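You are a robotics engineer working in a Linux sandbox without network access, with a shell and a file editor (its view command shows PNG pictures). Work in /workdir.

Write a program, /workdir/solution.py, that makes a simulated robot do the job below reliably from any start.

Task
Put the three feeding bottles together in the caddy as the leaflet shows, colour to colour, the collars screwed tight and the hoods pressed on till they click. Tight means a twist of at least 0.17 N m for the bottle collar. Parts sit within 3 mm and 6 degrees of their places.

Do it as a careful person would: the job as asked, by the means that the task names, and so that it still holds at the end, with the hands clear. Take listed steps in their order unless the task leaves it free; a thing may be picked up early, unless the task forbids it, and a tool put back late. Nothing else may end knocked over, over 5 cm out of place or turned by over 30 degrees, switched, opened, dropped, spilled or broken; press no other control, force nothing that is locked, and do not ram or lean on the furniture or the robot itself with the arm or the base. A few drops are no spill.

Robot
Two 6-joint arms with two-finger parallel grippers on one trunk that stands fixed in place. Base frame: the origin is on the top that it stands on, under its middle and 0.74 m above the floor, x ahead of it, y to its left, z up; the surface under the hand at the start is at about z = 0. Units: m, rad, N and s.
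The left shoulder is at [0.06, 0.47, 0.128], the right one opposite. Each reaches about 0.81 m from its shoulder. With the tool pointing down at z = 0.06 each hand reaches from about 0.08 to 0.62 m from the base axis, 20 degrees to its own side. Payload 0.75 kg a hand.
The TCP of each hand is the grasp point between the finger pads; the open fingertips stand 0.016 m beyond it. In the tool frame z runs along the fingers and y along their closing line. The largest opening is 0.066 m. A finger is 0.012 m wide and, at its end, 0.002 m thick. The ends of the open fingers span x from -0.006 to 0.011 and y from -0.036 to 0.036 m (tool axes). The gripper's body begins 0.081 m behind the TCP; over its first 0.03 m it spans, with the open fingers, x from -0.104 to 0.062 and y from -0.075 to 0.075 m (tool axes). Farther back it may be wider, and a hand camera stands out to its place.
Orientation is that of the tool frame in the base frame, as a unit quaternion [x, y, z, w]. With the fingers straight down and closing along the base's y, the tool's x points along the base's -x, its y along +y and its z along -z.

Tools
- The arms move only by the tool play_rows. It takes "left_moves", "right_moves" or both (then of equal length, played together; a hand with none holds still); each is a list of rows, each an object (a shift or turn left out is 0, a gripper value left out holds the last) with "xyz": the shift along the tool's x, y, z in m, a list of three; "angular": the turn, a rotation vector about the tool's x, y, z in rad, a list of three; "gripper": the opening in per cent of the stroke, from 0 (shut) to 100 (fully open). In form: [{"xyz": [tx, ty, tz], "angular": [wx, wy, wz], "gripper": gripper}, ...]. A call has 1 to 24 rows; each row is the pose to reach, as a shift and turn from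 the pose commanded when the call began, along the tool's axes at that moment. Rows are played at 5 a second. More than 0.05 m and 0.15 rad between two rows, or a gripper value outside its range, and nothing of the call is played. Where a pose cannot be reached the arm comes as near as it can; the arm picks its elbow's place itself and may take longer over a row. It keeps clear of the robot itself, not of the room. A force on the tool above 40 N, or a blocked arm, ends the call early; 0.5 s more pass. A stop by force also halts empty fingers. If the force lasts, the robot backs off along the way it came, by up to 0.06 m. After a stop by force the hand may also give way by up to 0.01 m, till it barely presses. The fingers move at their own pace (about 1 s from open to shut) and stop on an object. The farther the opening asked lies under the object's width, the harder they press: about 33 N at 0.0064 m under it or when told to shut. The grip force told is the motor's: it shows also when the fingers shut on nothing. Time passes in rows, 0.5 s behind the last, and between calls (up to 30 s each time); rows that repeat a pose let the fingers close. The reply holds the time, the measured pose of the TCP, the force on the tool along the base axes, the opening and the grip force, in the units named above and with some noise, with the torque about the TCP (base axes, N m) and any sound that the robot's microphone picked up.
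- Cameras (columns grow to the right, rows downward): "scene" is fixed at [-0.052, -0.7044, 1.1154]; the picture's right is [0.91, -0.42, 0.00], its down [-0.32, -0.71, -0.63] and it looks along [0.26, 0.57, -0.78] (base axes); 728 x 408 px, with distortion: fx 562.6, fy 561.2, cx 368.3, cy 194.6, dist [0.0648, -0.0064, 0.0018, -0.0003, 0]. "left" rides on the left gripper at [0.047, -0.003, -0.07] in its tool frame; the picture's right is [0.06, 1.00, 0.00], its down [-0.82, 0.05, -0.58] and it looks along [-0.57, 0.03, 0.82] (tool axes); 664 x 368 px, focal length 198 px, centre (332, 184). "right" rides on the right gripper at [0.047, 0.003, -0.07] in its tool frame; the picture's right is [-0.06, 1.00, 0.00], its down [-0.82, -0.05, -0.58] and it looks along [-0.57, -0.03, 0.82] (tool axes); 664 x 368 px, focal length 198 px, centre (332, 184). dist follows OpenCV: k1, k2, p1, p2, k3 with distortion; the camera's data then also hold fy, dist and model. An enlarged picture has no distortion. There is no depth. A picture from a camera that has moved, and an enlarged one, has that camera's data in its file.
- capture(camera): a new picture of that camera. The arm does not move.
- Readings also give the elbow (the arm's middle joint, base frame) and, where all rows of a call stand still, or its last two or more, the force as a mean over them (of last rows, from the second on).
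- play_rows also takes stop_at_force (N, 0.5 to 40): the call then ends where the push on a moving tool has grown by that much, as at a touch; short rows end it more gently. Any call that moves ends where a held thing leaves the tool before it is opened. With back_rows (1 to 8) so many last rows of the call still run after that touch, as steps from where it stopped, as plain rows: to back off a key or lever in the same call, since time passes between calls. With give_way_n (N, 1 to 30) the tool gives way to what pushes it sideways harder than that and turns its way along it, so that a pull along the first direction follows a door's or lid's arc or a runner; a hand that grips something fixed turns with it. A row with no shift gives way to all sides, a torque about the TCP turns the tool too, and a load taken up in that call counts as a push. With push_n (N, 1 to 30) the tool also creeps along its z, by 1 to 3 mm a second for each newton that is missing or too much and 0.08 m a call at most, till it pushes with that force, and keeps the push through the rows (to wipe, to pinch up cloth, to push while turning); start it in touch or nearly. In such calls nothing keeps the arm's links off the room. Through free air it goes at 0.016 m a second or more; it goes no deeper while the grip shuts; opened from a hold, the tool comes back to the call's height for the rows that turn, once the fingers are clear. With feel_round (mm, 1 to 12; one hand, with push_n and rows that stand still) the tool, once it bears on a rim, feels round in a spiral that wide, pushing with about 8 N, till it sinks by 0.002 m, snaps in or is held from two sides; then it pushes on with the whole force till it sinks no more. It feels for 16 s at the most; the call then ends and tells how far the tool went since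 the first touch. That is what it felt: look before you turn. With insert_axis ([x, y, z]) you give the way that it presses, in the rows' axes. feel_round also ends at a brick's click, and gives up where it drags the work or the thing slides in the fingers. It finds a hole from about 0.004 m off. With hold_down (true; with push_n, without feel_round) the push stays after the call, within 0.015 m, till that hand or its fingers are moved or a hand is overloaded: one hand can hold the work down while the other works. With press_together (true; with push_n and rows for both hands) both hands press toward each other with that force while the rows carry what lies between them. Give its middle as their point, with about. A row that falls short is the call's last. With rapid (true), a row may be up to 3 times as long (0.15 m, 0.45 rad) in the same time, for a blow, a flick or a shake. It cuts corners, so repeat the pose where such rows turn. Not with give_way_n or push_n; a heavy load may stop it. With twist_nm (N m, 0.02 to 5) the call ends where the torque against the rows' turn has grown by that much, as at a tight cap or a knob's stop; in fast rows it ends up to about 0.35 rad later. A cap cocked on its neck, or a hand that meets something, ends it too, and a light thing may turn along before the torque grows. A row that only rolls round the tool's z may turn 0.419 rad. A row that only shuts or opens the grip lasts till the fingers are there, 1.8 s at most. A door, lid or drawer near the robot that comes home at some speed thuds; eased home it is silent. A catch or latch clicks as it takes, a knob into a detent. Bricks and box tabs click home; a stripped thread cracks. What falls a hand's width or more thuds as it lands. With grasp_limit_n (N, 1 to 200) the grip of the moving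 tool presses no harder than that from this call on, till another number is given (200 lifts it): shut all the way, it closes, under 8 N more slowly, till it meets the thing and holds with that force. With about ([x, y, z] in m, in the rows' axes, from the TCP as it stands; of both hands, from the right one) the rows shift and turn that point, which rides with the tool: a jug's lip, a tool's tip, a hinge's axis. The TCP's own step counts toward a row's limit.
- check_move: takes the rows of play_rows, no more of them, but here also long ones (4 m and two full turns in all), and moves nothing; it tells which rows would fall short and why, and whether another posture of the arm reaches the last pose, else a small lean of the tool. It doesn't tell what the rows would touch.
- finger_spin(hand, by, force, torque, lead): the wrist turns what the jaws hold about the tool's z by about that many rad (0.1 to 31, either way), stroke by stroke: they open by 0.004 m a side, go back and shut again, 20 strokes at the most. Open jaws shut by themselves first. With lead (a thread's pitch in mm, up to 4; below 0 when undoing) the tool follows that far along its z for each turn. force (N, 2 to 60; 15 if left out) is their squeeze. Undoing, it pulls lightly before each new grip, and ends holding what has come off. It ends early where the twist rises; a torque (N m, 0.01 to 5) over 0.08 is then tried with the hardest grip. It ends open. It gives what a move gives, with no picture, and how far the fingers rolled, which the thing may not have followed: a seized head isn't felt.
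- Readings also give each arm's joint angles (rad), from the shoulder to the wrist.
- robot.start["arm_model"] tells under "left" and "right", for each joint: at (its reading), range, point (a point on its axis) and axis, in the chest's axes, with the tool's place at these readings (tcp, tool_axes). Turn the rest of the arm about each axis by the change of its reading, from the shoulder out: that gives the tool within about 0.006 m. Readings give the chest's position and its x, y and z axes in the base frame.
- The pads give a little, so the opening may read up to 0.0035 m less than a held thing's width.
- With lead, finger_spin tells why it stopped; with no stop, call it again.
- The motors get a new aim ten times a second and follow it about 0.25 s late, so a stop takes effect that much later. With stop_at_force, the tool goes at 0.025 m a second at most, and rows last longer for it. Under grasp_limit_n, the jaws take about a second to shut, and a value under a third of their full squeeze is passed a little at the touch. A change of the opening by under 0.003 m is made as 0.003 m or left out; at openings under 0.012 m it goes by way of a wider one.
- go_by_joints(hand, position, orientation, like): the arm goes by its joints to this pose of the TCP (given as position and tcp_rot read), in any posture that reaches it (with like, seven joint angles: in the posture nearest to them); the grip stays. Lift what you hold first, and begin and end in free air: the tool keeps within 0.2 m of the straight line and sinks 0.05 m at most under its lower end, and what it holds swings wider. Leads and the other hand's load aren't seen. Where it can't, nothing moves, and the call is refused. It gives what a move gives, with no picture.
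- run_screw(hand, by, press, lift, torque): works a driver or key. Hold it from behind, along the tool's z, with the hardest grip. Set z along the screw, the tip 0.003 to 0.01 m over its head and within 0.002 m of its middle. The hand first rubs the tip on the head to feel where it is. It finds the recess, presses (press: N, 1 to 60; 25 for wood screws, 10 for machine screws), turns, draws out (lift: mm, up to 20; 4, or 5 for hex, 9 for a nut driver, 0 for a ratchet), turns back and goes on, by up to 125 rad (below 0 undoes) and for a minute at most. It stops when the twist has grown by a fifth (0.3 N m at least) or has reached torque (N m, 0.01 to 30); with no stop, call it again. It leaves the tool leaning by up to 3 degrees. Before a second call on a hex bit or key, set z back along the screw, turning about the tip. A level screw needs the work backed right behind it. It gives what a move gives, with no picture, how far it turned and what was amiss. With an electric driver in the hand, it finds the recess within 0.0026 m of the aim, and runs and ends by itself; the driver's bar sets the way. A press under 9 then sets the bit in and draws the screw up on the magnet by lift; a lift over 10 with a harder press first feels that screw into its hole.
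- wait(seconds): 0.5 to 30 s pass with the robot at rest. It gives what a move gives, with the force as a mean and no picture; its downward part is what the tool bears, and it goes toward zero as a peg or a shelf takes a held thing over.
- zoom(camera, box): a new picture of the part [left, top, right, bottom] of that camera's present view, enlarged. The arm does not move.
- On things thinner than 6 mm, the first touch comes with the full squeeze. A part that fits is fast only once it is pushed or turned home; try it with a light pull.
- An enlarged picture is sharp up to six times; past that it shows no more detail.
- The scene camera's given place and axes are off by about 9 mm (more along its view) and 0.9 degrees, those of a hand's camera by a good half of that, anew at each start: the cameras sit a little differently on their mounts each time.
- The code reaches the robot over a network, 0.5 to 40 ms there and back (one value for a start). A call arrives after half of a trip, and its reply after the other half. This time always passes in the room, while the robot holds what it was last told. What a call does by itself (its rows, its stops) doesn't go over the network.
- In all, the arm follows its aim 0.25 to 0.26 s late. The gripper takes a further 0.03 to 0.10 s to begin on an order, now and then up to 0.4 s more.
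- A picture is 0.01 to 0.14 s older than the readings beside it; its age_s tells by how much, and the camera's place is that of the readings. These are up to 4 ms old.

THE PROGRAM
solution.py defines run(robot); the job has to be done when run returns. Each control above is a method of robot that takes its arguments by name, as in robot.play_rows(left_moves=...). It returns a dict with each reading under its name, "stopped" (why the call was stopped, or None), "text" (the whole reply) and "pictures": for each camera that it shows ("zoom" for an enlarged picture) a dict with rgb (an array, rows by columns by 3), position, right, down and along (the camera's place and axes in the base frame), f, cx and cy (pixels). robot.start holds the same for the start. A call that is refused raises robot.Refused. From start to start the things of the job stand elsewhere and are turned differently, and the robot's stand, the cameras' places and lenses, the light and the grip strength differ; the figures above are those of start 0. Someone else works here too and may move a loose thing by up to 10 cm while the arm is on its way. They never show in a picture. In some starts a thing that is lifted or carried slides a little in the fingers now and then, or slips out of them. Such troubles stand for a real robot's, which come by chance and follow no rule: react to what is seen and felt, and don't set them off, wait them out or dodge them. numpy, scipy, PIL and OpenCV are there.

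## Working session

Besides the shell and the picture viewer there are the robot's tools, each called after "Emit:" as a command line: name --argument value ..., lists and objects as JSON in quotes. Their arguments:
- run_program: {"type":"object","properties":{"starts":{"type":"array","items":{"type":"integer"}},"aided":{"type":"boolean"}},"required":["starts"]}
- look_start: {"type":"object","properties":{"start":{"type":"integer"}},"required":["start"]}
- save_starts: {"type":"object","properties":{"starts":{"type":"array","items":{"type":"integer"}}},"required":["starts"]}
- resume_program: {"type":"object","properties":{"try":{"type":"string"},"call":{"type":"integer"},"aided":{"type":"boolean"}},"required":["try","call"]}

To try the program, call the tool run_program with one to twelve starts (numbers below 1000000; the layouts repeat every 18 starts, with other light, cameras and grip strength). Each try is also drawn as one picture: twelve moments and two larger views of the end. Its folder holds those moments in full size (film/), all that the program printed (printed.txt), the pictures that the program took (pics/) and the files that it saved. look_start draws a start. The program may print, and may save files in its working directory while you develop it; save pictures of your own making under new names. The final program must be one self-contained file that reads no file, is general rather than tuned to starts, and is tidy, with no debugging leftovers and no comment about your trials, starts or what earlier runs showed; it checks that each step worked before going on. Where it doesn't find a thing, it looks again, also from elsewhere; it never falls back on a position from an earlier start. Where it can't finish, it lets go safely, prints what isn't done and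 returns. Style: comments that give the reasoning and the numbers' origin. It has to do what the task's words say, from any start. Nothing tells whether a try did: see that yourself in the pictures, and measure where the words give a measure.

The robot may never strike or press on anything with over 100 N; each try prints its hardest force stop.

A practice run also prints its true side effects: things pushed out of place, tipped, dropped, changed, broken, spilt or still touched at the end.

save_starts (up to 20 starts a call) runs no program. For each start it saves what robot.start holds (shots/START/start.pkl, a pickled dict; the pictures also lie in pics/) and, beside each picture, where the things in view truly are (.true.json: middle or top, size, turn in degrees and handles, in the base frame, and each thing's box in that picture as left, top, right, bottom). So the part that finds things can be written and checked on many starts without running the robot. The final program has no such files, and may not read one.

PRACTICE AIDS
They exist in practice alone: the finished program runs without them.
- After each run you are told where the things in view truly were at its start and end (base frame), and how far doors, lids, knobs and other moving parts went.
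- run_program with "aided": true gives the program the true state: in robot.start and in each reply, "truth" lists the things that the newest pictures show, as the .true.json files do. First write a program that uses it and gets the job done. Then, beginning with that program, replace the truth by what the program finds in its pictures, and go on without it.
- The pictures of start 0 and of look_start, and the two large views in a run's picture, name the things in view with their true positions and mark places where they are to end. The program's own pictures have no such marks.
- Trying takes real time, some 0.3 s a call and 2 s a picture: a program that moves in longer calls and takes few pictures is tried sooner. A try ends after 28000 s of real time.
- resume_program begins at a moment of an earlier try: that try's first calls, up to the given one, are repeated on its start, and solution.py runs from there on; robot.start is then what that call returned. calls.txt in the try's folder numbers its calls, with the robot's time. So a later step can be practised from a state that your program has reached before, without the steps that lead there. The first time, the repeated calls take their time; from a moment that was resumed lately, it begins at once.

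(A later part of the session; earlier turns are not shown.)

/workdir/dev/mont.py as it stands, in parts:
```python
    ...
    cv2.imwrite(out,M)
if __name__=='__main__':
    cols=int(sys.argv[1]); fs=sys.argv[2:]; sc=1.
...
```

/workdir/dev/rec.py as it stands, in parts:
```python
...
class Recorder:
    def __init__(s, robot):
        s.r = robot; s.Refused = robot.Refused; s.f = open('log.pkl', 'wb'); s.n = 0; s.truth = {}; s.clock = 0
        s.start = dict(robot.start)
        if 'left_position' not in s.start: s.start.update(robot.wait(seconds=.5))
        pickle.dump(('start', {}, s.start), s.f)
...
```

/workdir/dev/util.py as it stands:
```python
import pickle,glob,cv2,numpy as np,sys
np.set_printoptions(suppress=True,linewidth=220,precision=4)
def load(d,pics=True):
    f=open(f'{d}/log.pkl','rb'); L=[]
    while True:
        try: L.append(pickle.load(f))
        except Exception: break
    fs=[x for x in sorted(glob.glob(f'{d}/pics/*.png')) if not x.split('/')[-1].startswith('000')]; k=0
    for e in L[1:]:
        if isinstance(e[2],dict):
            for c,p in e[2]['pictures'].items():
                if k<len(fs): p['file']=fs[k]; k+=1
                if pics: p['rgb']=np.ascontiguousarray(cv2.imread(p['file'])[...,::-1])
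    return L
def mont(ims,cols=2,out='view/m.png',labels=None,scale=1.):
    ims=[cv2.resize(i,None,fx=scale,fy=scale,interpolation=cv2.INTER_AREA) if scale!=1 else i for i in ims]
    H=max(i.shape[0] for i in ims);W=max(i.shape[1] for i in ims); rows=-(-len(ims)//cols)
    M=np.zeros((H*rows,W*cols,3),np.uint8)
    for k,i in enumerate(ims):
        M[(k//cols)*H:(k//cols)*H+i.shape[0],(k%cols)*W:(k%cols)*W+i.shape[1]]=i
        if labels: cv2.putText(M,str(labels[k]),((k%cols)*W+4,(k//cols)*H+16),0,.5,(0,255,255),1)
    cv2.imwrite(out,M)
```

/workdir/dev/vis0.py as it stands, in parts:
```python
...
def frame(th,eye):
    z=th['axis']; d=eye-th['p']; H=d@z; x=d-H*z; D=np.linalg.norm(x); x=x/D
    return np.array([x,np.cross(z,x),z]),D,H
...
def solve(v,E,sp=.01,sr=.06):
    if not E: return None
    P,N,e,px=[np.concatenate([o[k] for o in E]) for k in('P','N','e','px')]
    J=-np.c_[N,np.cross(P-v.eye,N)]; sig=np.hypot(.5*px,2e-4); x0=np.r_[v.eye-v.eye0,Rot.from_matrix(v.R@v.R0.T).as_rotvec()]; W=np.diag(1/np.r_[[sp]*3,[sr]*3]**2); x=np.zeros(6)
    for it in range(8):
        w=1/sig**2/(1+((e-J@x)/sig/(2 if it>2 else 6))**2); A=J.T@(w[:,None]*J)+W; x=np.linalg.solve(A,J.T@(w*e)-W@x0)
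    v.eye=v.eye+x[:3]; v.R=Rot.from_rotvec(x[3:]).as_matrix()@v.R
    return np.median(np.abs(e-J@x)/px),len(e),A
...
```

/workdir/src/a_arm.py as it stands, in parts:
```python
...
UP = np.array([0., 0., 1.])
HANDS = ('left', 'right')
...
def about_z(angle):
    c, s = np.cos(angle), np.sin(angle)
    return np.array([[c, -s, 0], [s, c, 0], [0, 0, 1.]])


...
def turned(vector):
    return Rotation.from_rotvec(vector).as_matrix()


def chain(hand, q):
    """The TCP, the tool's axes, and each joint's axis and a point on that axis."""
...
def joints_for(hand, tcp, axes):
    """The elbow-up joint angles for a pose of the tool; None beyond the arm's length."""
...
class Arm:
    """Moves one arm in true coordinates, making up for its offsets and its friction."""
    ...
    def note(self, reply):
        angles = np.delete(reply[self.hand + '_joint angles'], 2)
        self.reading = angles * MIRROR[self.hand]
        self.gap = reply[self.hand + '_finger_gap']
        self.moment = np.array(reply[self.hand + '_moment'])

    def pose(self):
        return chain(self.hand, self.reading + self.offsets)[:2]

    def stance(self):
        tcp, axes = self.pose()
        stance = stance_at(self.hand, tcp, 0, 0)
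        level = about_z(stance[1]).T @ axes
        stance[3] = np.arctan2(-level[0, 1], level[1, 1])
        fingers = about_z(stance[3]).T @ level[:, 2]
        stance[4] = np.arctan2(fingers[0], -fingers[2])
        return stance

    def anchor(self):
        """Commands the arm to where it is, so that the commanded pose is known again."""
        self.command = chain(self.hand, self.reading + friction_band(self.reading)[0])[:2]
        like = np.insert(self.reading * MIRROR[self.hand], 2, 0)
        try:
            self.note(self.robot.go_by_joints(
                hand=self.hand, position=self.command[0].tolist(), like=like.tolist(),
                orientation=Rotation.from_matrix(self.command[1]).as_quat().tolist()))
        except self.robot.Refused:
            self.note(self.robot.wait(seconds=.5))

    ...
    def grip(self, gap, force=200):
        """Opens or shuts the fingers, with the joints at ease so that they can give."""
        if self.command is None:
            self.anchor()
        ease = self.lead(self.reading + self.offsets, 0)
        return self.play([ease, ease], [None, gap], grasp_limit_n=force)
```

View /workdir/view/m.png

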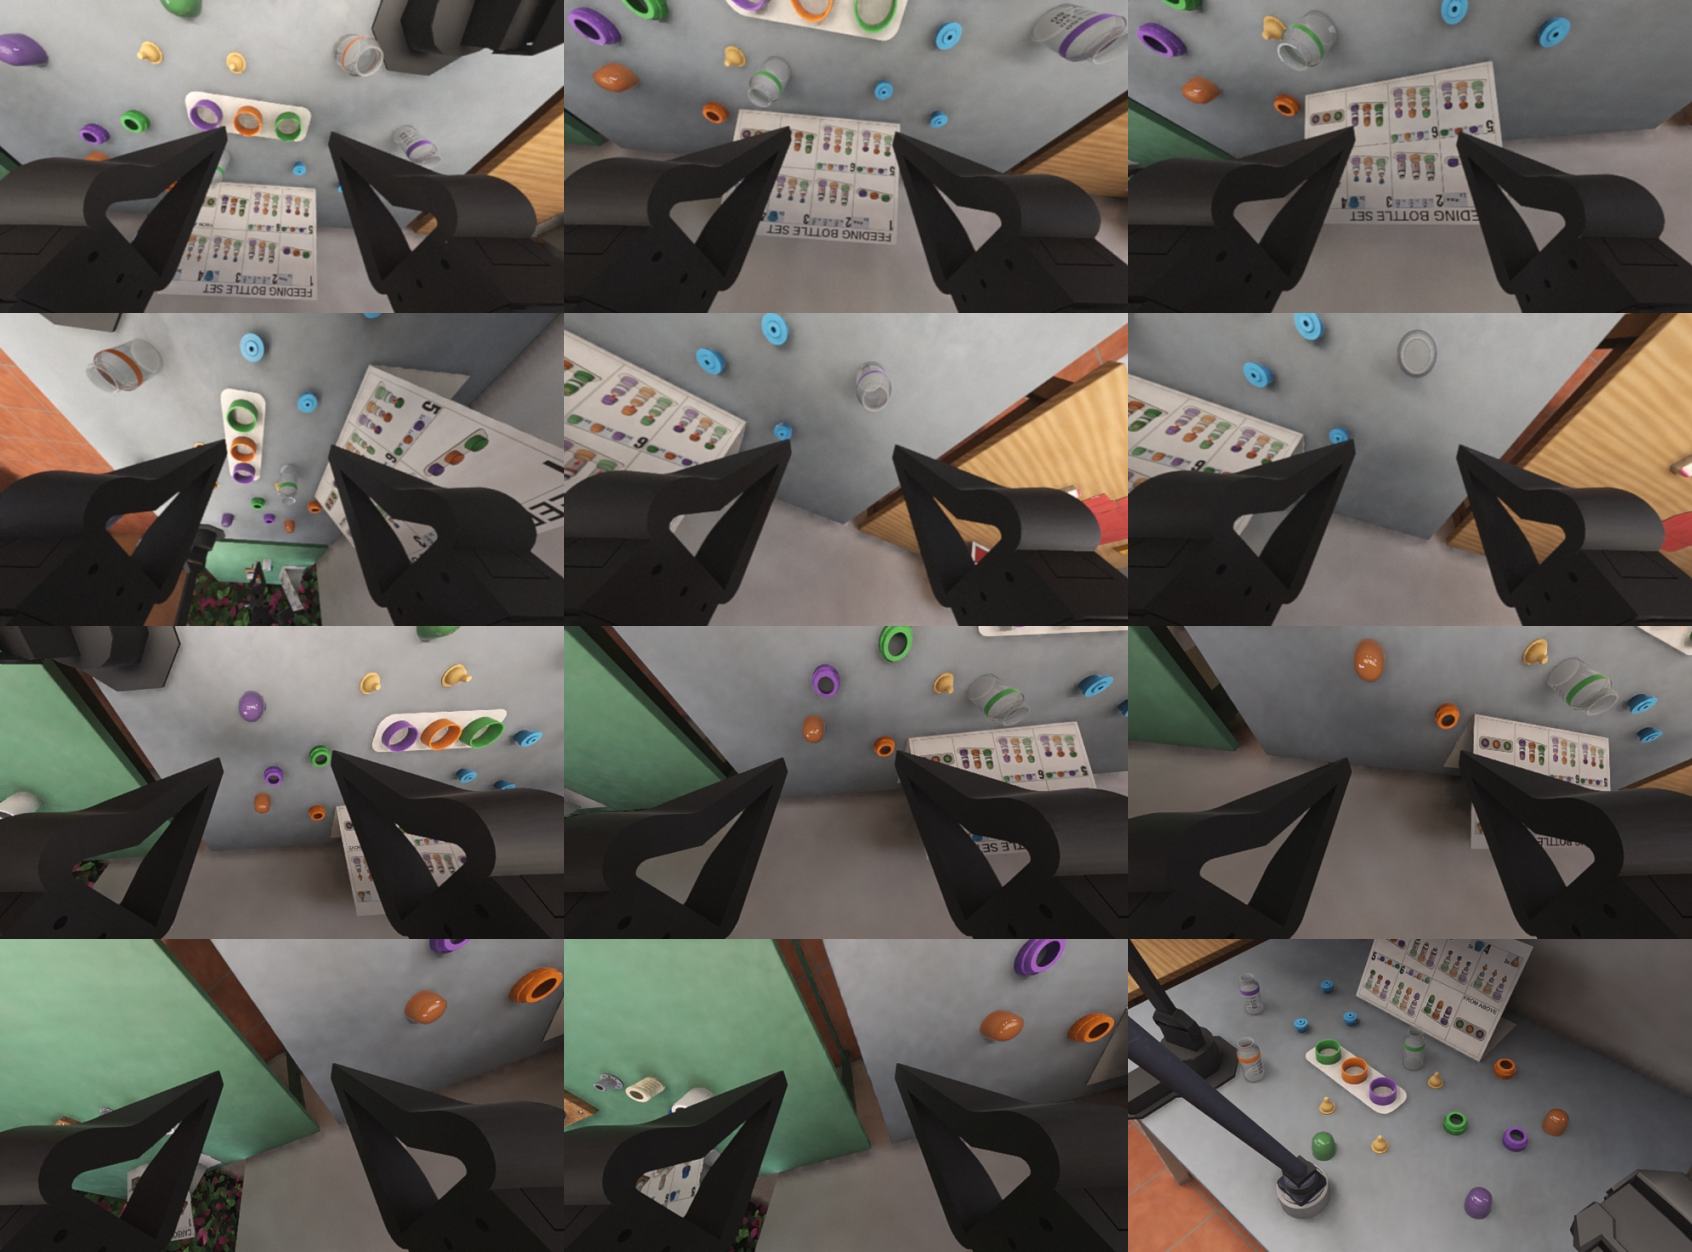

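```bash
cd /workdir && cat > src/b_see.py <<'EOF'


# ---------------------------------------------------------------------------------------
# The parts. All are round, so each is told by its profile: (radius, height) in mm from the
# foot up, fitted to its outline in close pictures. Of a clear bottle only the coloured
# band shows well; it is a thin ring, and the glass counts only as hiding what is behind.
# ---------------------------------------------------------------------------------------
PROFILE = {kind: np.array(points) / 1000 for kind, points in {
    'ring': [(32, 4.6), (31.9, 33.7), (27.4, 33.7), (27.3, 4.6)],
    'bottle': [(26.1, 68.7), (26.1, 82.6), (26, 82.6), (26, 68.7)],
    'glass': [(26, 0), (26, 92), (19, 101), (19, 112)],
    'vent': [(11.7, 0), (14.8, 5.2), (14.8, 20.1), (18.5, 20.1), (18.5, 27.2), (10.2, 27.2),
             (10.2, 30.5), (9, 31.3)],
    'teat': [(18.5, 0), (18.5, 3.2), (14, 3.2), (13.8, 10), (12.1, 16.6), (6.6, 22),
             (5.3, 27.7), (6, 32.7), (4.1, 37.4)],
    'collar': [(26, 0), (26, 15.6), (22.1, 15.6), (22.1, 25.8)],
    'hood': [(25.4, 0), (25.1, 15.1), (21.7, 37.5), (13.8, 46.5), (1.9, 48.1)]}.items()}
HOLLOW = ('ring', 'bottle')
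# Hue ranges in degrees, and the least saturation. The amber teats count as orange.
TINTS = {'orange': (20, 88, .3), 'green': (120, 188, .2), 'blue': (195, 250, .2),
         'purple': (280, 345, .2)}
TINT_NUMBER = {colour: number for number, colour in enumerate(TINTS, 1)}
COLOURS = ('green', 'orange', 'purple')
KINDS = {'green': ('ring', 'bottle', 'collar', 'hood'), 'blue': ('vent',),
         'purple': ('ring', 'bottle', 'collar', 'hood'),
         'orange': ('ring', 'bottle', 'collar', 'hood', 'teat')}


def on_the_top(points):
    """Whether points lie over the part of the table that the arms can work on."""
    x, y = points[..., 0], points[..., 1]
    return (x > -.02) & (np.hypot(x - .06, np.abs(y) - .47) < .78) & (np.abs(y) < .76)


class Thing:
    """A part or a ring of the caddy. frame holds its axes, with any squash by the grip."""

    def __init__(self, kind, colour, foot, frame=np.eye(3)):
        self.kind, self.colour, self.foot, self.frame = kind, colour, np.array(foot), frame
        self.solid = PROFILE['glass' if kind == 'bottle' else kind]
        self.radius, self.height = self.solid.max(0)
        self.trust = 0.       # rises when it is seen, falls when it is missed
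        self.stack = []       # of a ring: the parts put into it, from the bottle up
        self.ring = None      # of a part: the ring that it has been put into

    def __str__(self):
        return self.kind if self.kind in ('vent', 'teat') else self.colour + ' ' + self.kind

    def moved(self, foot, frame=None):
        return Thing(self.kind, self.colour, foot, self.frame if frame is None else frame)

    def middle(self):
        return self.foot + self.frame[:, 2] * PROFILE[self.kind][:, 1].mean()

    def blocks(self, eye, rays, far=1e3, coloured=False):
        """Which rays, eye + t * ray with t up to far, meet the thing or its coloured part."""
        profile = PROFILE[self.kind] if coloured else self.solid
        inverse = np.linalg.inv(self.frame)
        start, step = inverse @ (eye - self.foot), rays @ inverse.T
        rise = np.where(np.abs(step[:, 2:]) < 1e-9, 1e-9, step[:, 2:])
        walls = np.diff(profile[:, 1]) > 0
        (r0, z0), (r1, z1) = profile[:-1][walls].T, profile[1:][walls].T
        t0, t1 = (z0 - start[2]) / rise, (z1 - start[2]) / rise
        first, last = np.maximum(np.minimum(t0, t1), 0), np.minimum(np.maximum(t0, t1), far)
        # Inside a piece of cone, a t^2 + 2 b t + c is below zero.
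        slope = (r1 - r0) / (z1 - z0)
        radius, growth = r0 + slope * (start[2] - z0), slope * rise
        a = (step[:, :2] ** 2).sum(1, keepdims=True) - growth ** 2 + 1e-15
        b = (step[:, :2] @ start[:2])[:, None] - radius * growth
        c = start[:2] @ start[:2] - radius ** 2
        t = np.array([first, last, np.clip(-b / a, first, last)])
        hit = ((last > first) & (((a * t + 2 * b) * t + c).min(0) < 0)).any(1)
        if profile is PROFILE[self.kind] and self.kind in HOLLOW:
            ends = [np.hypot(*(start[:2] + t * step[:, :2]).T) for t in (t0, t1)]
            hit &= np.maximum(*ends) > profile[-1, 0]
        return hit

    def outline(self, eye, pixel):
        """Points where the sight lines from eye graze the thing, about 2.5 pixels (each
        that many metres wide) apart, and the outward normals there."""
        profile, inverse = PROFILE[self.kind], np.linalg.inv(self.frame)
        x, y, high = inverse @ (eye - self.foot)
        away = max(np.hypot(x, y), 1e-6)
        sides = np.diff(profile, axis=0)
        lengths = np.linalg.norm(sides, axis=1)
        faces = np.vstack([[0, -1], sides[:, ::-1] * [1, -1] / lengths[:, None],
                           [0, -1 if self.kind in HOLLOW else 1]])
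        # A rim is on the outline where one of its two faces is seen and the other is not.
        count = int(np.clip(2.5 * self.radius / pixel, 20, 64))
        angles = (np.arange(count) + .5) * 2 * np.pi / count
        before, after = [f[:, :1] * (away * np.cos(angles) - profile[:, :1])
                         + f[:, 1:] * (high - profile[:, 1:]) for f in (faces[:-1], faces[1:])]
        convex = faces[:-1, 0] * faces[1:, 1] > faces[:-1, 1] * faces[1:, 0]
        rims, spots = np.nonzero((before * after < 0) & convex[:, None])
        before, after = before[rims, spots, None], after[rims, spots, None]
        normals = [np.abs(after) * faces[rims] + np.abs(before) * faces[rims + 1]]
        places, angles = [profile[rims]], [angles[spots]]
        # A wall is on the outline along the two lines where it turns out of sight.
        for corner, side, length, face in zip(profile, sides, lengths, faces[1:]):
            reach = face @ (corner - [0, high])
            if face[0] > .05 and abs(reach) < face[0] * away:
                count = int(np.clip(length * away / np.hypot(away, high) / pixel / 2.5, 1, 12))
                shares = (np.arange(2 * count) // 2 + .5) / count
                places.append(corner + shares[:, None] * side)
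                normals.append(np.tile(face, (2 * count, 1)))
                angles.append(np.tile([1, -1], count) * np.arccos(reach / face[0] / away))
        angles = np.concatenate(angles)
        spin = about_z(np.arctan2(y, x))
        points, normals = [
            np.c_[v[:, 0] * np.cos(angles), v[:, 0] * np.sin(angles), v[:, 1]] @ spin.T
            for v in (np.vstack(places), np.vstack(normals))]
        normals = normals @ inverse
        normals /= np.linalg.norm(normals, axis=1, keepdims=True)
        # The band shows from outside only.
        shown = away * np.cos(angles) > (.0259 if self.kind == 'bottle' else -np.inf)
        return (self.foot + points @ self.frame.T)[shown], normals[shown]


class Picture:
    """A picture sorted into tints, with the best known pose of its camera."""

    def __init__(self, shot, eye, axes):
        self.eye, self.axes, self.focal = eye, axes, shot['f']
        self.centre = np.array([shot['cx'], shot['cy']]) - .5
        image = cv2.GaussianBlur(np.asarray(shot['rgb'], np.float32), (0, 0), .7)
        self.size = np.array(image.shape[1::-1])
        # The table is grey, so it tells the colour cast and the level of light.
        grid = np.mgrid[4:self.size[0]:8, 4:self.size[1]:8].reshape(2, -1).T
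        samples = image[grid[:, 1], grid[:, 0]]
        level = samples.mean(1)
        table = (level > .5 * np.percentile(level, 90)) & (np.ptp(samples, axis=1) < .25 * level)
        within = table & on_the_top(self.ground(grid))
        white = np.median(samples[within if within.sum() > 50 else table], axis=0)
        red, green, blue = cv2.split(image * (128 / white).astype(np.float32))
        self.grey = (red + green + blue) / 3
        self.chroma = cv2.merge([red - green, (red + green) / 2 - blue])
        strength, hue = cv2.cartToPolar(*cv2.split(self.chroma), angleInDegrees=True)
        saturation = strength / (self.grey + 15)
        self.tint = np.zeros(self.grey.shape, np.uint8)
        for colour, (low, high, least) in TINTS.items():
            self.tint[(hue > low) & (hue < high) & (saturation > least)] = TINT_NUMBER[colour]
        # Fingers and arms are black; nothing is known of what lies behind them.
        self.dark = (self.grey < 58) & (self.tint == 0)

    def project(self, points):
        """Pixels and depths of points."""
        seen = (points - self.eye) @ self.axes
        depth = np.maximum(seen[..., 2], 1e-4)
        return seen[..., :2] / depth[..., None] * self.focal + self.centre, depth

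    def rays(self, pixels):
        flat = (np.asarray(pixels) - self.centre) / self.focal
        return flat @ self.axes[:, :2].T + self.axes[:, 2]

    def ground(self, pixels, height=0.):
        """Where the pixels' sight lines come down to that height."""
        rays = self.rays(pixels)
        return self.eye + rays * (height - self.eye[2]) / np.minimum(rays[..., 2:], -1e-3)

    def at(self, layer, pixels):
        """The layer's values at the nearest pixels."""
        u, v = np.moveaxis(np.clip(np.rint(pixels), 0, self.size - 1).astype(int), -1, 0)
        return layer[v, u]

    def holds(self, pixels, margin):
        return ((pixels > margin) & (pixels < self.size - 1 - margin)).all(-1)

    def trace(self, thing, others):
        """The thing's outline where it should show: points, normals, pixels, the normals in
        the picture, metres per pixel, and the share of the whole outline that this is."""
        depth = self.project(thing.middle())[1]
        points, normals = thing.outline(self.eye, depth / self.focal)
        pixels, depths = self.project(points)
        across = (normals @ self.axes)[:, :2]
        spread = np.linalg.norm(across, axis=1)
        across /= spread[:, None]
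        inner, outer = self.rays(pixels - across), self.rays(pixels + 2 * across)
        edge = (thing.blocks(self.eye, inner, coloured=True)
                & ~thing.blocks(self.eye, outer, coloured=True))
        shown = edge & self.holds(pixels, 4) & (depths > .015)
        sight = thing.middle() - self.eye
        for other in others:
            line = other.foot + other.frame[:, 2] * other.height / 2 - self.eye
            apart = np.linalg.norm(np.cross(line, sight)) / np.linalg.norm(sight)
            if shown.any() and apart < .07 + .04 * np.linalg.norm(line) / np.linalg.norm(sight):
                for rays in (inner, outer):
                    shown &= ~other.blocks(self.eye, rays, far=depths[:, None] - .003)
                if other.colour == thing.colour:
                    shown &= ~other.blocks(self.eye, outer, coloured=True)
        metres = depths * spread / self.focal
        return (*[v[shown] for v in (points, normals, pixels, across, metres)],
                shown.sum() / max(edge.sum(), 1))

    def slide(self, things, others, window):
        """The shift in the picture, up to window pixels, that lays the outlines best on
        their tints: the tint just inside them and not just outside."""
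        stride = 1 + int(window / 14)
        steps = np.arange(-int(window / stride), int(window / stride) + 1) * stride
        shifts = np.stack(np.meshgrid(steps, steps), -1).reshape(-1, 1, 2)
        score = np.zeros(len(shifts))
        for thing in things:
            rest = [other for other in others + things if other is not thing]
            _, _, pixels, across, _, _ = self.trace(thing, rest)
            inside, outside = [self.at(self.tint, pixels + side * across + shifts)
                               == TINT_NUMBER[thing.colour] for side in (-1.2, 2 + stride)]
            score += (inside & ~outside).sum(1)
        nearness = 1 - .15 * np.linalg.norm(shifts[:, 0], axis=1) / window
        return shifts[np.argmax((score + .01) * nearness), 0]

    def edges(self, colour, pixels, across, reach):
        """How far out from each pixel the tint ends (to a fraction of a pixel), whether
        such an end was found, and whether something black is beside it."""
        steps = np.arange(-reach - 2.5, reach + 2.6, .5)
        lines = (pixels[:, None] + steps[:, None] * across[:, None]).astype(np.float32)
        hue = np.radians(np.mean(TINTS[colour][:2]))
        value = cv2.remap(self.chroma, lines, None, cv2.INTER_LINEAR,
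                          borderMode=cv2.BORDER_REPLICATE) @ [np.cos(hue), np.sin(hue)]
        tinted = self.at(self.tint, lines) == TINT_NUMBER[colour]
        drop = value[:, 3:-7] + value[:, 4:-6] - value[:, 6:-4] - value[:, 7:-3]
        ends = (tinted[:, 1:-9] | tinted[:, 3:-7]) & (value[:, 10:] < .6 * value[:, 2:-8])
        score = np.where(ends, drop, 0) * (1 - .3 * np.abs(steps[5:-5]) / reach)
        rows, best = np.arange(len(pixels)), score.argmax(1)
        peak = np.clip(best, 1, drop.shape[1] - 2)
        left, middle, right = [drop[rows, peak + k] for k in (-1, 0, 1)]
        offset = steps[5 + peak] + .25 * np.clip(
            (left - right) / np.minimum(left - 2 * middle + right, -1e-6), -1, 1)
        found = (score[rows, best] > 6) & (best == peak)
        beside = pixels + (np.where(found, offset, 0) + 2.5)[:, None] * across
        return offset, found, self.at(self.dark, beside)

    def fit(self, thing, others, spread, axes=np.eye(3), shift=(0, 0), held=False):
        """A copy of the thing, moved so that its outline lies on the picture's edges.

        spread says how far it may be off along and about the axes, and in its squash along
        the second axis. The copy carries the covariance of that, the share of its outline
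        that should show (shown), and the share of this that was found (support)."""
        pixel, depth = self.project(thing.middle())
        change = np.zeros(8)      # the last number is a common bias of the edges, in pixels
        change[:3] = (self.rays(pixel + shift) - self.rays(pixel)) * depth @ axes
        prior = np.diag(1 / np.r_[spread, .25] ** 2)
        for reach in (4, 3, 2, None):
            squash = np.eye(3) + change[6] * np.outer(axes[:, 1], axes[:, 1])
            copy = thing.moved(thing.foot + axes @ change[:3],
                               turned(axes @ change[3:6]) @ squash @ thing.frame)
            points, normals, pixels, across, metres, share = self.trace(copy, others)
            copy.shown = copy.support = copy.count = 0
            if len(points) < 6:
                return copy
            offset, found, black = self.edges(thing.colour, pixels, across, reach or 2)
            # A held part stands out against the fingers; others are cut off by them.
            clear = ~(black & ~found if held else black)
            found &= clear
            if reach is None or found.sum() < 5:
                break
            arm, normals = (points - copy.foot)[found] @ axes, normals[found] @ axes
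            slopes = np.c_[normals, np.cross(arm, normals), arm[:, 1] * normals[:, 1]]
            slopes = np.c_[slopes / metres[found, None], np.ones(len(arm))]
            wanted = offset[found] + .17 + slopes[:, :7] @ change[:7]
            noise = np.hypot(.45, 1.5e-4 / metres[found])
            for scale in (6, 3, 2, 1.5):
                weight = 1 / (noise ** 2 + ((wanted - slopes @ change) / scale) ** 2)
                covariance = np.linalg.inv(slopes.T * weight @ slopes + prior)
                change = covariance @ (slopes.T @ (weight * wanted))
        copy.shown = share * clear.mean()
        if reach is None:
            copy.count = (found & (np.abs(offset) < .8 + 4e-4 / metres)).sum()
            copy.support, copy.covariance = copy.count / max(clear.sum(), 1), covariance
        return copy

    def looks_right(self, thing):
        """Collar and hood look alike from above, but the collar has a dark hole."""
        if thing.kind not in ('collar', 'hood'):
            return True
        angles = np.arange(12) * np.pi / 6
        circle = np.c_[np.cos(angles), np.sin(angles), np.zeros(12)]
        top = thing.foot + UP * (.024 if thing.kind == 'collar' else .04)
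        hole, rim = [np.median(self.at(self.grey, self.project(top + r * circle)[0]))
                     for r in (.005, .0185)]
        return (hole < .8 * rim) == (thing.kind == 'collar')
EOF
cat > src/c_world.py <<'EOF'


# ---------------------------------------------------------------------------------------
# What is where. One Kalman filter holds the arms' joint offsets, the cameras' mounting
# errors and the places of all things, so that every picture improves all of them.
# ---------------------------------------------------------------------------------------
FIRST_STATE = {'left': 0, 'right': 12, 'scene': 24}
JITTER = slice(30, 36)        # what is left of one picture's error of pose
JITTER_SPREAD = np.r_[[7e-4] * 3, [2e-3] * 3]


def loose_spread(picture, thing):
    """For an upright thing whose place is left to the picture alone."""
    return np.r_[[.08 * np.linalg.norm(thing.foot - picture.eye)] * 3, [1e-4] * 4]


class World:
    def __init__(self, robot, arms):
        self.robot, self.arms = robot, arms
        self.things = []      # all but the held ones, in the order of their x, y in the state
        # Sized after the errors told for the readings and for the cameras.
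        arm = [.02, .02, .02, .04, .04, .06] + [.004] * 3 + [.008] * 3
        spread = np.r_[arm, arm, [.008] * 3, [.012] * 3, JITTER_SPREAD]
        self.state, self.covariance = np.zeros(36), np.diag(spread ** 2)
        self.mounts = {}
        for hand, arm in arms.items():
            tcp, axes = arm.pose()
            eye, view = self.told_pose(robot.start['pictures'][hand])
            self.mounts[hand] = (eye - tcp) @ axes, axes.T @ view

    @staticmethod
    def told_pose(shot):
        return (np.array(shot['position']),
                Rotation.from_matrix(np.c_[shot['right'], shot['down'], shot['along']]).as_matrix())

    def camera(self, name, shot, state):
        """The camera's true place and axes by the state, and how they (shift, turn) change
        with it."""
        eye, view = self.told_pose(shot)
        first, slopes = FIRST_STATE[name], np.zeros((6, len(state)))
        if name == 'scene':
            axes, errors = np.eye(3), state[first:first + 6]
            slopes[:, first:first + 6] = np.eye(6)
        else:
            place, turn = self.mounts[name]
            read = joints_for(name, eye - view @ turn.T @ place, view @ turn.T)
            tcp, axes, hinges, pivots = chain(name, read + state[first:first + 6])
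            eye, view, errors = tcp + axes @ place, axes @ turn, state[first + 6:first + 12]
            slopes[:, first:first + 6] = np.c_[np.cross(hinges, eye - pivots), hinges].T
            slopes[:, first + 6:first + 12] = np.kron(np.eye(2), axes)
        slopes[:, JITTER] = np.eye(6)
        jitter = state[JITTER]
        return (eye + axes @ errors[:3] + jitter[:3],
                turned(axes @ errors[3:] + jitter[3:]) @ view, slopes)

    def slot(self, thing):
        first = 36 + 2 * self.things.index(thing)
        return np.array([first, first + 1])

    def add(self, thing, spread):
        self.things.append(thing)
        self.state = np.r_[self.state, thing.foot[:2]]
        self.covariance = np.pad(self.covariance, (0, 2))
        self.loosen([thing], spread)

    def remove(self, thing):
        kept = np.delete(np.arange(len(self.state)), self.slot(thing))
        self.state, self.covariance = self.state[kept], self.covariance[np.ix_(kept, kept)]
        self.things.remove(thing)

    def loosen(self, things, spread):
        """Allows that the things have shifted together by about that much."""
        for slots in np.array([self.slot(thing) for thing in things]).T:
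            self.covariance[np.ix_(slots, slots)] += spread ** 2

    def expect(self, name, shot, things, state):
        """The things' feet in the camera's axes, and how these change with the state."""
        eye, view, slopes = self.camera(name, shot, state)
        feet, rows = [], []
        for thing in things:
            slot = self.slot(thing)
            line = np.r_[state[slot], thing.foot[2]] - eye
            row = np.cross(line, slopes[3:].T).T - slopes[:3]
            row[[0, 1], slot] += 1
            feet.append(line @ view)
            rows.append(view.T @ row)
        return np.concatenate(feet), np.vstack(rows)

    def correct(self, name, shot, picture, fits, may_shift):
        """Takes in the fitted things. One that disagrees with the rest has been shifted, if
        may_shift, or else is left out. Returns the things that agreed."""
        things, freed = list(fits), []
        while things:
            seen = np.concatenate([(fits[t].foot - picture.eye) @ picture.axes for t in things])
            noise = np.zeros((len(seen), len(seen)))
            for i, thing in enumerate(things):
                floor = np.hypot(2e-4, .2 * seen[3 * i + 2] / picture.focal)
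                noise[3 * i:3 * i + 3, 3 * i:3 * i + 3] = (
                    picture.axes.T @ fits[thing].covariance[:3, :3] @ picture.axes
                    + floor ** 2 * np.eye(3))
            state = self.state
            for _ in range(3):
                expected, slopes = self.expect(name, shot, things, state)
                weight = np.linalg.inv(slopes @ self.covariance @ slopes.T + noise)
                pull = weight @ (seen - expected + slopes @ (state - self.state))
                state = self.state + self.covariance @ slopes.T @ pull
            blocks = [slice(i, i + 3) for i in range(0, len(seen), 3)]
            misfit = [pull[b] @ np.linalg.solve(weight[b, b], pull[b]) for b in blocks]
            worst = things[int(np.argmax(misfit))]
            if max(misfit) < 22:      # chi-square with three degrees: rarely passed by chance
                gain = self.covariance @ slopes.T
                shrunk = self.covariance - gain @ weight @ gain.T
                self.adopt(state, (shrunk + shrunk.T) / 2)
                picture.eye, picture.axes, _ = self.camera(name, shot, state)
                break
            if may_shift and worst not in freed:
                freed.append(worst)
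                self.loosen([worst], .004)
            else:
                things.remove(worst)
        return things

    def adopt(self, state, covariance):
        self.state, self.covariance = state, covariance
        for thing in self.things:
            thing.foot = np.r_[state[self.slot(thing)], thing.foot[2]]
        for hand, arm in self.arms.items():
            arm.offsets = state[FIRST_STATE[hand]:FIRST_STATE[hand] + 6]

    def others(self, *but):
        held = [arm.carried() for arm in self.arms.values() if arm.load]
        return [thing for thing in self.things if thing not in but] + held

    def see(self, name, shot):
        """Takes in a picture. It is returned, with the things that it confirms as .seen."""
        self.state[JITTER] = self.covariance[JITTER] = self.covariance[:, JITTER] = 0
        self.covariance[JITTER, JITTER] = np.diag(JITTER_SPREAD ** 2)
        if name != 'scene':       # the offsets change a little with the posture
            joints = FIRST_STATE[name] + np.arange(6)
            self.covariance[joints, joints] += 3e-4 ** 2
        eye, view, slopes = self.camera(name, shot, self.state)
        picture = Picture(shot, eye, view)
        if np.trace((slopes @ self.covariance @ slopes.T)[3:, 3:]) > .012 ** 2:
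            # While the camera's pose is vague, only things that are one of a kind can be
            # told apart. They set it right for the rest.
            single = [t for t in self.things if t.kind not in ('vent', 'teat')]
            fits = self.follow(name, shot, picture, single)
            self.correct(name, shot, picture, {t: f for t, f in fits.items() if sound(f)}, False)
        fits = self.follow(name, shot, picture, self.things)
        good = {t: f for t, f in fits.items() if sound(f) and (t.ring or picture.looks_right(f))}
        picture.seen = self.correct(name, shot, picture, good, True)
        for thing, fit in fits.items():
            if thing in picture.seen:
                thing.trust = min(thing.trust + 1, 3)
            elif fit.shown > .6 and fit.support < .4:
                thing.trust -= 2
        self.discover(name, shot, picture)
        for thing in list(self.things):
            if thing.trust < 0 and not thing.ring and not thing.stack:
                self.remove(thing)
        return picture

    def follow(self, name, shot, picture, things):
        """Fits each known thing in view, looking as widely as its place is in doubt."""
        fits = {}
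        for thing in things:
            pixel, depth = picture.project(thing.middle())
            if picture.holds(pixel, -15) and depth > .03:
                rows = self.expect(name, shot, [thing], self.state)[1]
                doubt = np.sqrt(np.trace((rows @ self.covariance @ rows.T)[:2, :2]))
                window = np.clip(3 * doubt * picture.focal / depth, 4, 45)
                others = self.others(thing)
                shift = picture.slide([thing], others, window)
                fits[thing] = picture.fit(thing, others, loose_spread(picture, thing), shift=shift)
        return fits

    def discover(self, name, shot, picture):
        """Tries the profiles on each patch of tint that no known thing accounts for."""
        found = {}
        for colour in TINTS:
            patch = (picture.tint == TINT_NUMBER[colour]).astype(np.uint8)
            count, labels, stats, middles = cv2.connectedComponentsWithStats(patch)
            for label in np.nonzero(stats[:, 4] >= 25)[0][1:]:
                spot = picture.ground(middles[label], .03)
                scale = picture.focal / picture.project(spot)[1]
                if not (on_the_top(spot) and 8e-5 < stats[label, 4] / scale ** 2 < .02):
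                    continue
                left, top, width, height = stats[label, :4]
                pixels = np.argwhere(labels[top:top + height, left:left + width] == label)
                pixels = pixels[::1 + len(pixels) // 300, ::-1] + [left, top]
                known = np.zeros(len(pixels), bool)
                for thing in self.others():
                    if thing.colour == colour and (thing in picture.seen or thing.ring
                                                   or thing not in self.things):
                        known |= thing.blocks(picture.eye, picture.rays(pixels))
                if known.mean() < .7:
                    found.update(self.identify(picture, colour, pixels[~known]))
        agreed = self.correct(name, shot, picture, found, False)
        for thing in found:
            near = [t for t in self.things if t is not thing and not t.ring
                    and np.linalg.norm(t.foot - thing.foot) < .035]
            if thing not in agreed or any(t in picture.seen or t.stack for t in near):
                self.remove(thing)
                continue
            for stale in near:
                stale.trust = -1
            thing.trust = 1
            picture.seen.append(thing)

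    def identify(self, picture, colour, pixels):
        """Adds the upright thing that fits these pixels best, if one fits well."""
        others = [t for t in self.others() if t in picture.seen or t.ring or t not in self.things]
        best, best_score = None, .68
        for kind in KINDS[colour]:
            height = PROFILE[kind][:, 1].mean()
            guess = Thing(kind, colour, picture.ground(pixels.mean(0), height) - UP * height)
            shift = picture.slide([guess], others, max(4, np.ptp(pixels, axis=0).max() / 2))
            middle = picture.ground(picture.project(guess.middle())[0] + shift, height)
            guess = guess.moved(middle - UP * height)
            fit = picture.fit(guess, others, loose_spread(picture, guess))
            # A wrong profile fits only nearer or farther than the table is.
            score = fit.support - 2 * abs(fit.foot[2] / picture.eye[2])
            if (score > best_score and fit.shown > .6 and fit.count >= 12
                    and on_the_top(fit.foot) and picture.looks_right(fit)):
                best, best_score = fit, score
        if best is None:
            return {}
        thing = Thing(best.kind, colour, best.foot * [1, 1, 0])
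        self.add(thing, .05)
        return {thing: best}


def sound(fit):
    """Whether enough of the outline was found to go by."""
    return fit.support > .65 and fit.count >= 10 and fit.shown > .2
EOF
cat > dev/t_survey.py <<'EOF'
import time,os
exec(open('dev/util.py').read())
for f in('a_arm','b_see','c_world'): exec(open(f'src/{f}.py').read())
TR=pickle.load(open('truth18.pkl','rb'))
def truth(s):
    o=[]
    for t in TR[s%18]:
        k=t['name'].split()[-1]; c=np.array(t['centre'][:2])
        if k=='caddy': a=np.radians(t['yaw']); o+=[('ring',c+i*.095*np.array([np.cos(a),np.sin(a)])) for i in(-1,0,1)]
        else: o.append((k,c))
    return o
def draw(shot,pic,W,z=1):
    im=cv2.resize(np.clip(shot['rgb'][...,::-1]*1.2,0,255).astype(np.uint8),None,fx=z,fy=z)
    for t in W.others():
        if pic.project(t.middle())[1]<.03: continue
        px=pic.trace(t,W.others(t) if t in W.things else [])[2]
        for p in px: cv2.circle(im,tuple(np.rint((p+.5)*z-.5).astype(int).tolist()),0,(255,255,255) if t in pic.seen else (0,0,255),-1)
        if len(px): cv2.putText(im,t.kind[0]+t.kind[-1],tuple((px.min(0)*z).astype(int).tolist()),0,.35,(0,255,255))
    return im
class R: pass
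def survey(d,show=False):
    L=load(d); s=int(d.split('start')[1]); r=R(); r.start=L[0][2]; arms={h:Arm(r,h) for h in HANDS}; W=World(r,arms); T=truth(s); ims=[]; t0=time.process_time(); n=[]; W.pics=[]
    for e in L[1:]:
        if 'left_position' in e[2]:
            for a in arms.values(): a.note(e[2])
        for c,shot in e[2]['pictures'].items():
            name=e[1]['camera']; pic=W.see(name,shot); n.append(f'{len(pic.seen)}/{len(W.things)}'); W.pics.append((name,shot,pic))
            if show: ims.append(cv2.resize(draw(shot,pic,W),(664,368)))
    err=[];bad=[];used=set()
    for t in W.things:
        dd=[np.linalg.norm(t.foot[:2]-c) if k==t.kind else 9 for k,c in T]; j=int(np.argmin(dd))
        if dd[j]<.02 and j not in used: err.append(dd[j]*1e3); used.add(j)
        else: bad.append(f'{t} {t.foot[:2].round(3)} {t.trust}')
    print(s,f'{time.process_time()-t0:.1f}s',' '.join(n),'err',np.round([np.median(err),max(err)],1),'false',bad,'missing',[(k,c) for j,(k,c) in enumerate(T) if j not in used],'weak',[str(t) for t in W.things if t.trust<2])
    print('     ',(W.state[:24]*1e3).round(0).astype(int).tolist(),'sd',(np.sqrt(np.diag(W.covariance)[:12])*1e3).round(1).tolist())
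    if show: mont(ims[:4]+ims[5:10],3,scale=.95)
    return W
if __name__=='__main__':
    for d in sys.argv[1:]: survey(d,len(sys.argv)==2)
EOF
python3 - <<'EOF'
import re
s=open('/workdir/src/a_arm.py').read()
s=s.replace('''    def stance(self):''','''    def carried(self):
        """The load where it is now; self.load holds it in the tool's frame."""
        tcp, axes = self.pose()
        return self.load.moved(tcp + axes @ self.load.foot, axes @ self.load.frame)

    def stance(self):''')
open('/workdir/src/a_arm.py','w').write(s)
EOF
OMP_NUM_THREADS=1 python3 dev/t_survey.py runs/015_start*
```

```text
0 10.4s 12/12 11/16 8/16 14/16 4/15 5/15 10/16 12/16 10/16 15/17 4/17 4/17 18/18 err [4.8 6.8] false [] missing [] weak ['orange bottle']
      [5, 4, -1, -11, -26, 89, -5, 2, 5, 3, -3, 1, -20, -3, 6, 20, 0, -22, 1, 0, -4, -7, -16, 0] sd [2.5, 3.2, 6.3, 1.5, 5.3, 8.3, 0.8, 0.7, 1.5, 1.4, 1.5, 7.9]
11 7.9s 8/8 9/12 7/12 17/17 2/17 3/17 11/18 12/18 9/18 16/18 5/18 5/18 15/18 err [4.2 4.9] false [] missing [] weak ['teat']
      [-6, 5, -9, 33, 7, 17, -5, 2, -1, 1, 1, 0, -2, -1, -5, 19, -15, -66, 1, 2, 1, 1, 6, -2] sd [2.8, 3.7, 6.8, 1.6, 5.5, 8.4, 0.8, 0.8, 1.6, 1.5, 1.6, 7.9]
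14 9.0s 11/11 9/14 6/15 17/18 4/18 4/18 14/18 8/18 9/18 17/18 4/18 4/18 14/18 err [3.9 5.8] false [] missing [] weak ['green collar']
      [-4, 1, -2, -3, -22, -151, -1, 3, -5, 1, 1, -3, -4, -1, 4, -19, 29, -12, -2, 1, 7, 0, 7, 0] sd [2.7, 3.3, 6.7, 1.7, 5.5, 8.3, 0.8, 0.8, 1.6, 1.5, 1.7, 7.9]
16 9.7s 12/12 10/15 10/17 18/18 5/18 6/18 10/18 9/18 9/18 16/18 2/18 2/18 16/18 err [3.8 4.3] false [] missing [] weak ['vent']
      [25, -5, 10, -44, 16, -13, 0, -3, -6, 8, -1, 0, -8, -1, 9, 17, 15, 15, -5, -3, 4, 9, -3, 1] sd [2.7, 3.1, 6.7, 1.5, 5.4, 8.3, 0.7, 0.7, 1.6, 1.4, 1.5, 7.9]
3 10.0s 13/13 12/17 7/17 15/18 4/18 3/18 12/18 6/18 7/18 16/18 2/18 2/18 18/18 err [6.  7.8] false [] missing [] weak []
      [-10, 4, -6, 51, 0, 7, 0, 1, 5, 1, 15, 0, -3, 2, -13, 11, -17, 72, 3, 0, -8, -7, -6, 1] sd [2.8, 3.1, 6.6, 1.7, 5.5, 8.3, 0.8, 0.7, 1.6, 1.4, 1.6, 7.9]
4 10.6s 10/10 12/16 7/16 13/17 3/17 3/17 13/17 8/17 6/17 15/17 3/17 3/17 18/18 err [2.8 4.1] false [] missing [] weak ['green hood']
      [20, 0, 0, -30, -3, -38, 8, 3, -12, 1, 5, -1, -5, -2, -6, 23, -7, 5, 5, 2, -2, -5, -6, 0] sd [2.7, 3.4, 6.8, 1.6, 5.4, 8.4, 0.8, 0.8, 1.6, 1.5, 1.6, 7.9]
5 8.3s 13/13 8/15 6/16 15/17 3/17 4/16 11/16 9/16 8/16 16/16 2/16 2/16 13/18 err [1.5 2. ] false [] missing [] weak ['orange collar', 'orange bottle', 'purple ring']
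      [-3, -4, -1, 11, 11, 41, -5, -1, 2, -4, 0, 1, -12, -3, 9, 37, -16, 25, -2, 0, 9, 7, 2, 0] sd [2.8, 3.5, 6.9, 1.6, 5.6, 8.4, 0.8, 0.8, 1.6, 1.5, 1.7, 7.9]
8 10.7s 14/14 9/18 6/18 17/18 4/18 4/18 11/18 11/18 9/18 14/18 2/18 3/18 18/18 err [2.4 8.2] false [] missing [] weak []
      [-21, 8, -6, 49, 0, 27, -1, -1, -5, -3, 3, 1, -18, -2, 0, 38, 31, -10, 4, 1, -2, -8, 4, 0] sd [2.8, 3.4, 6.7, 1.6, 5.4, 8.3, 0.8, 0.7, 1.6, 1.5, 1.6, 7.9]
```

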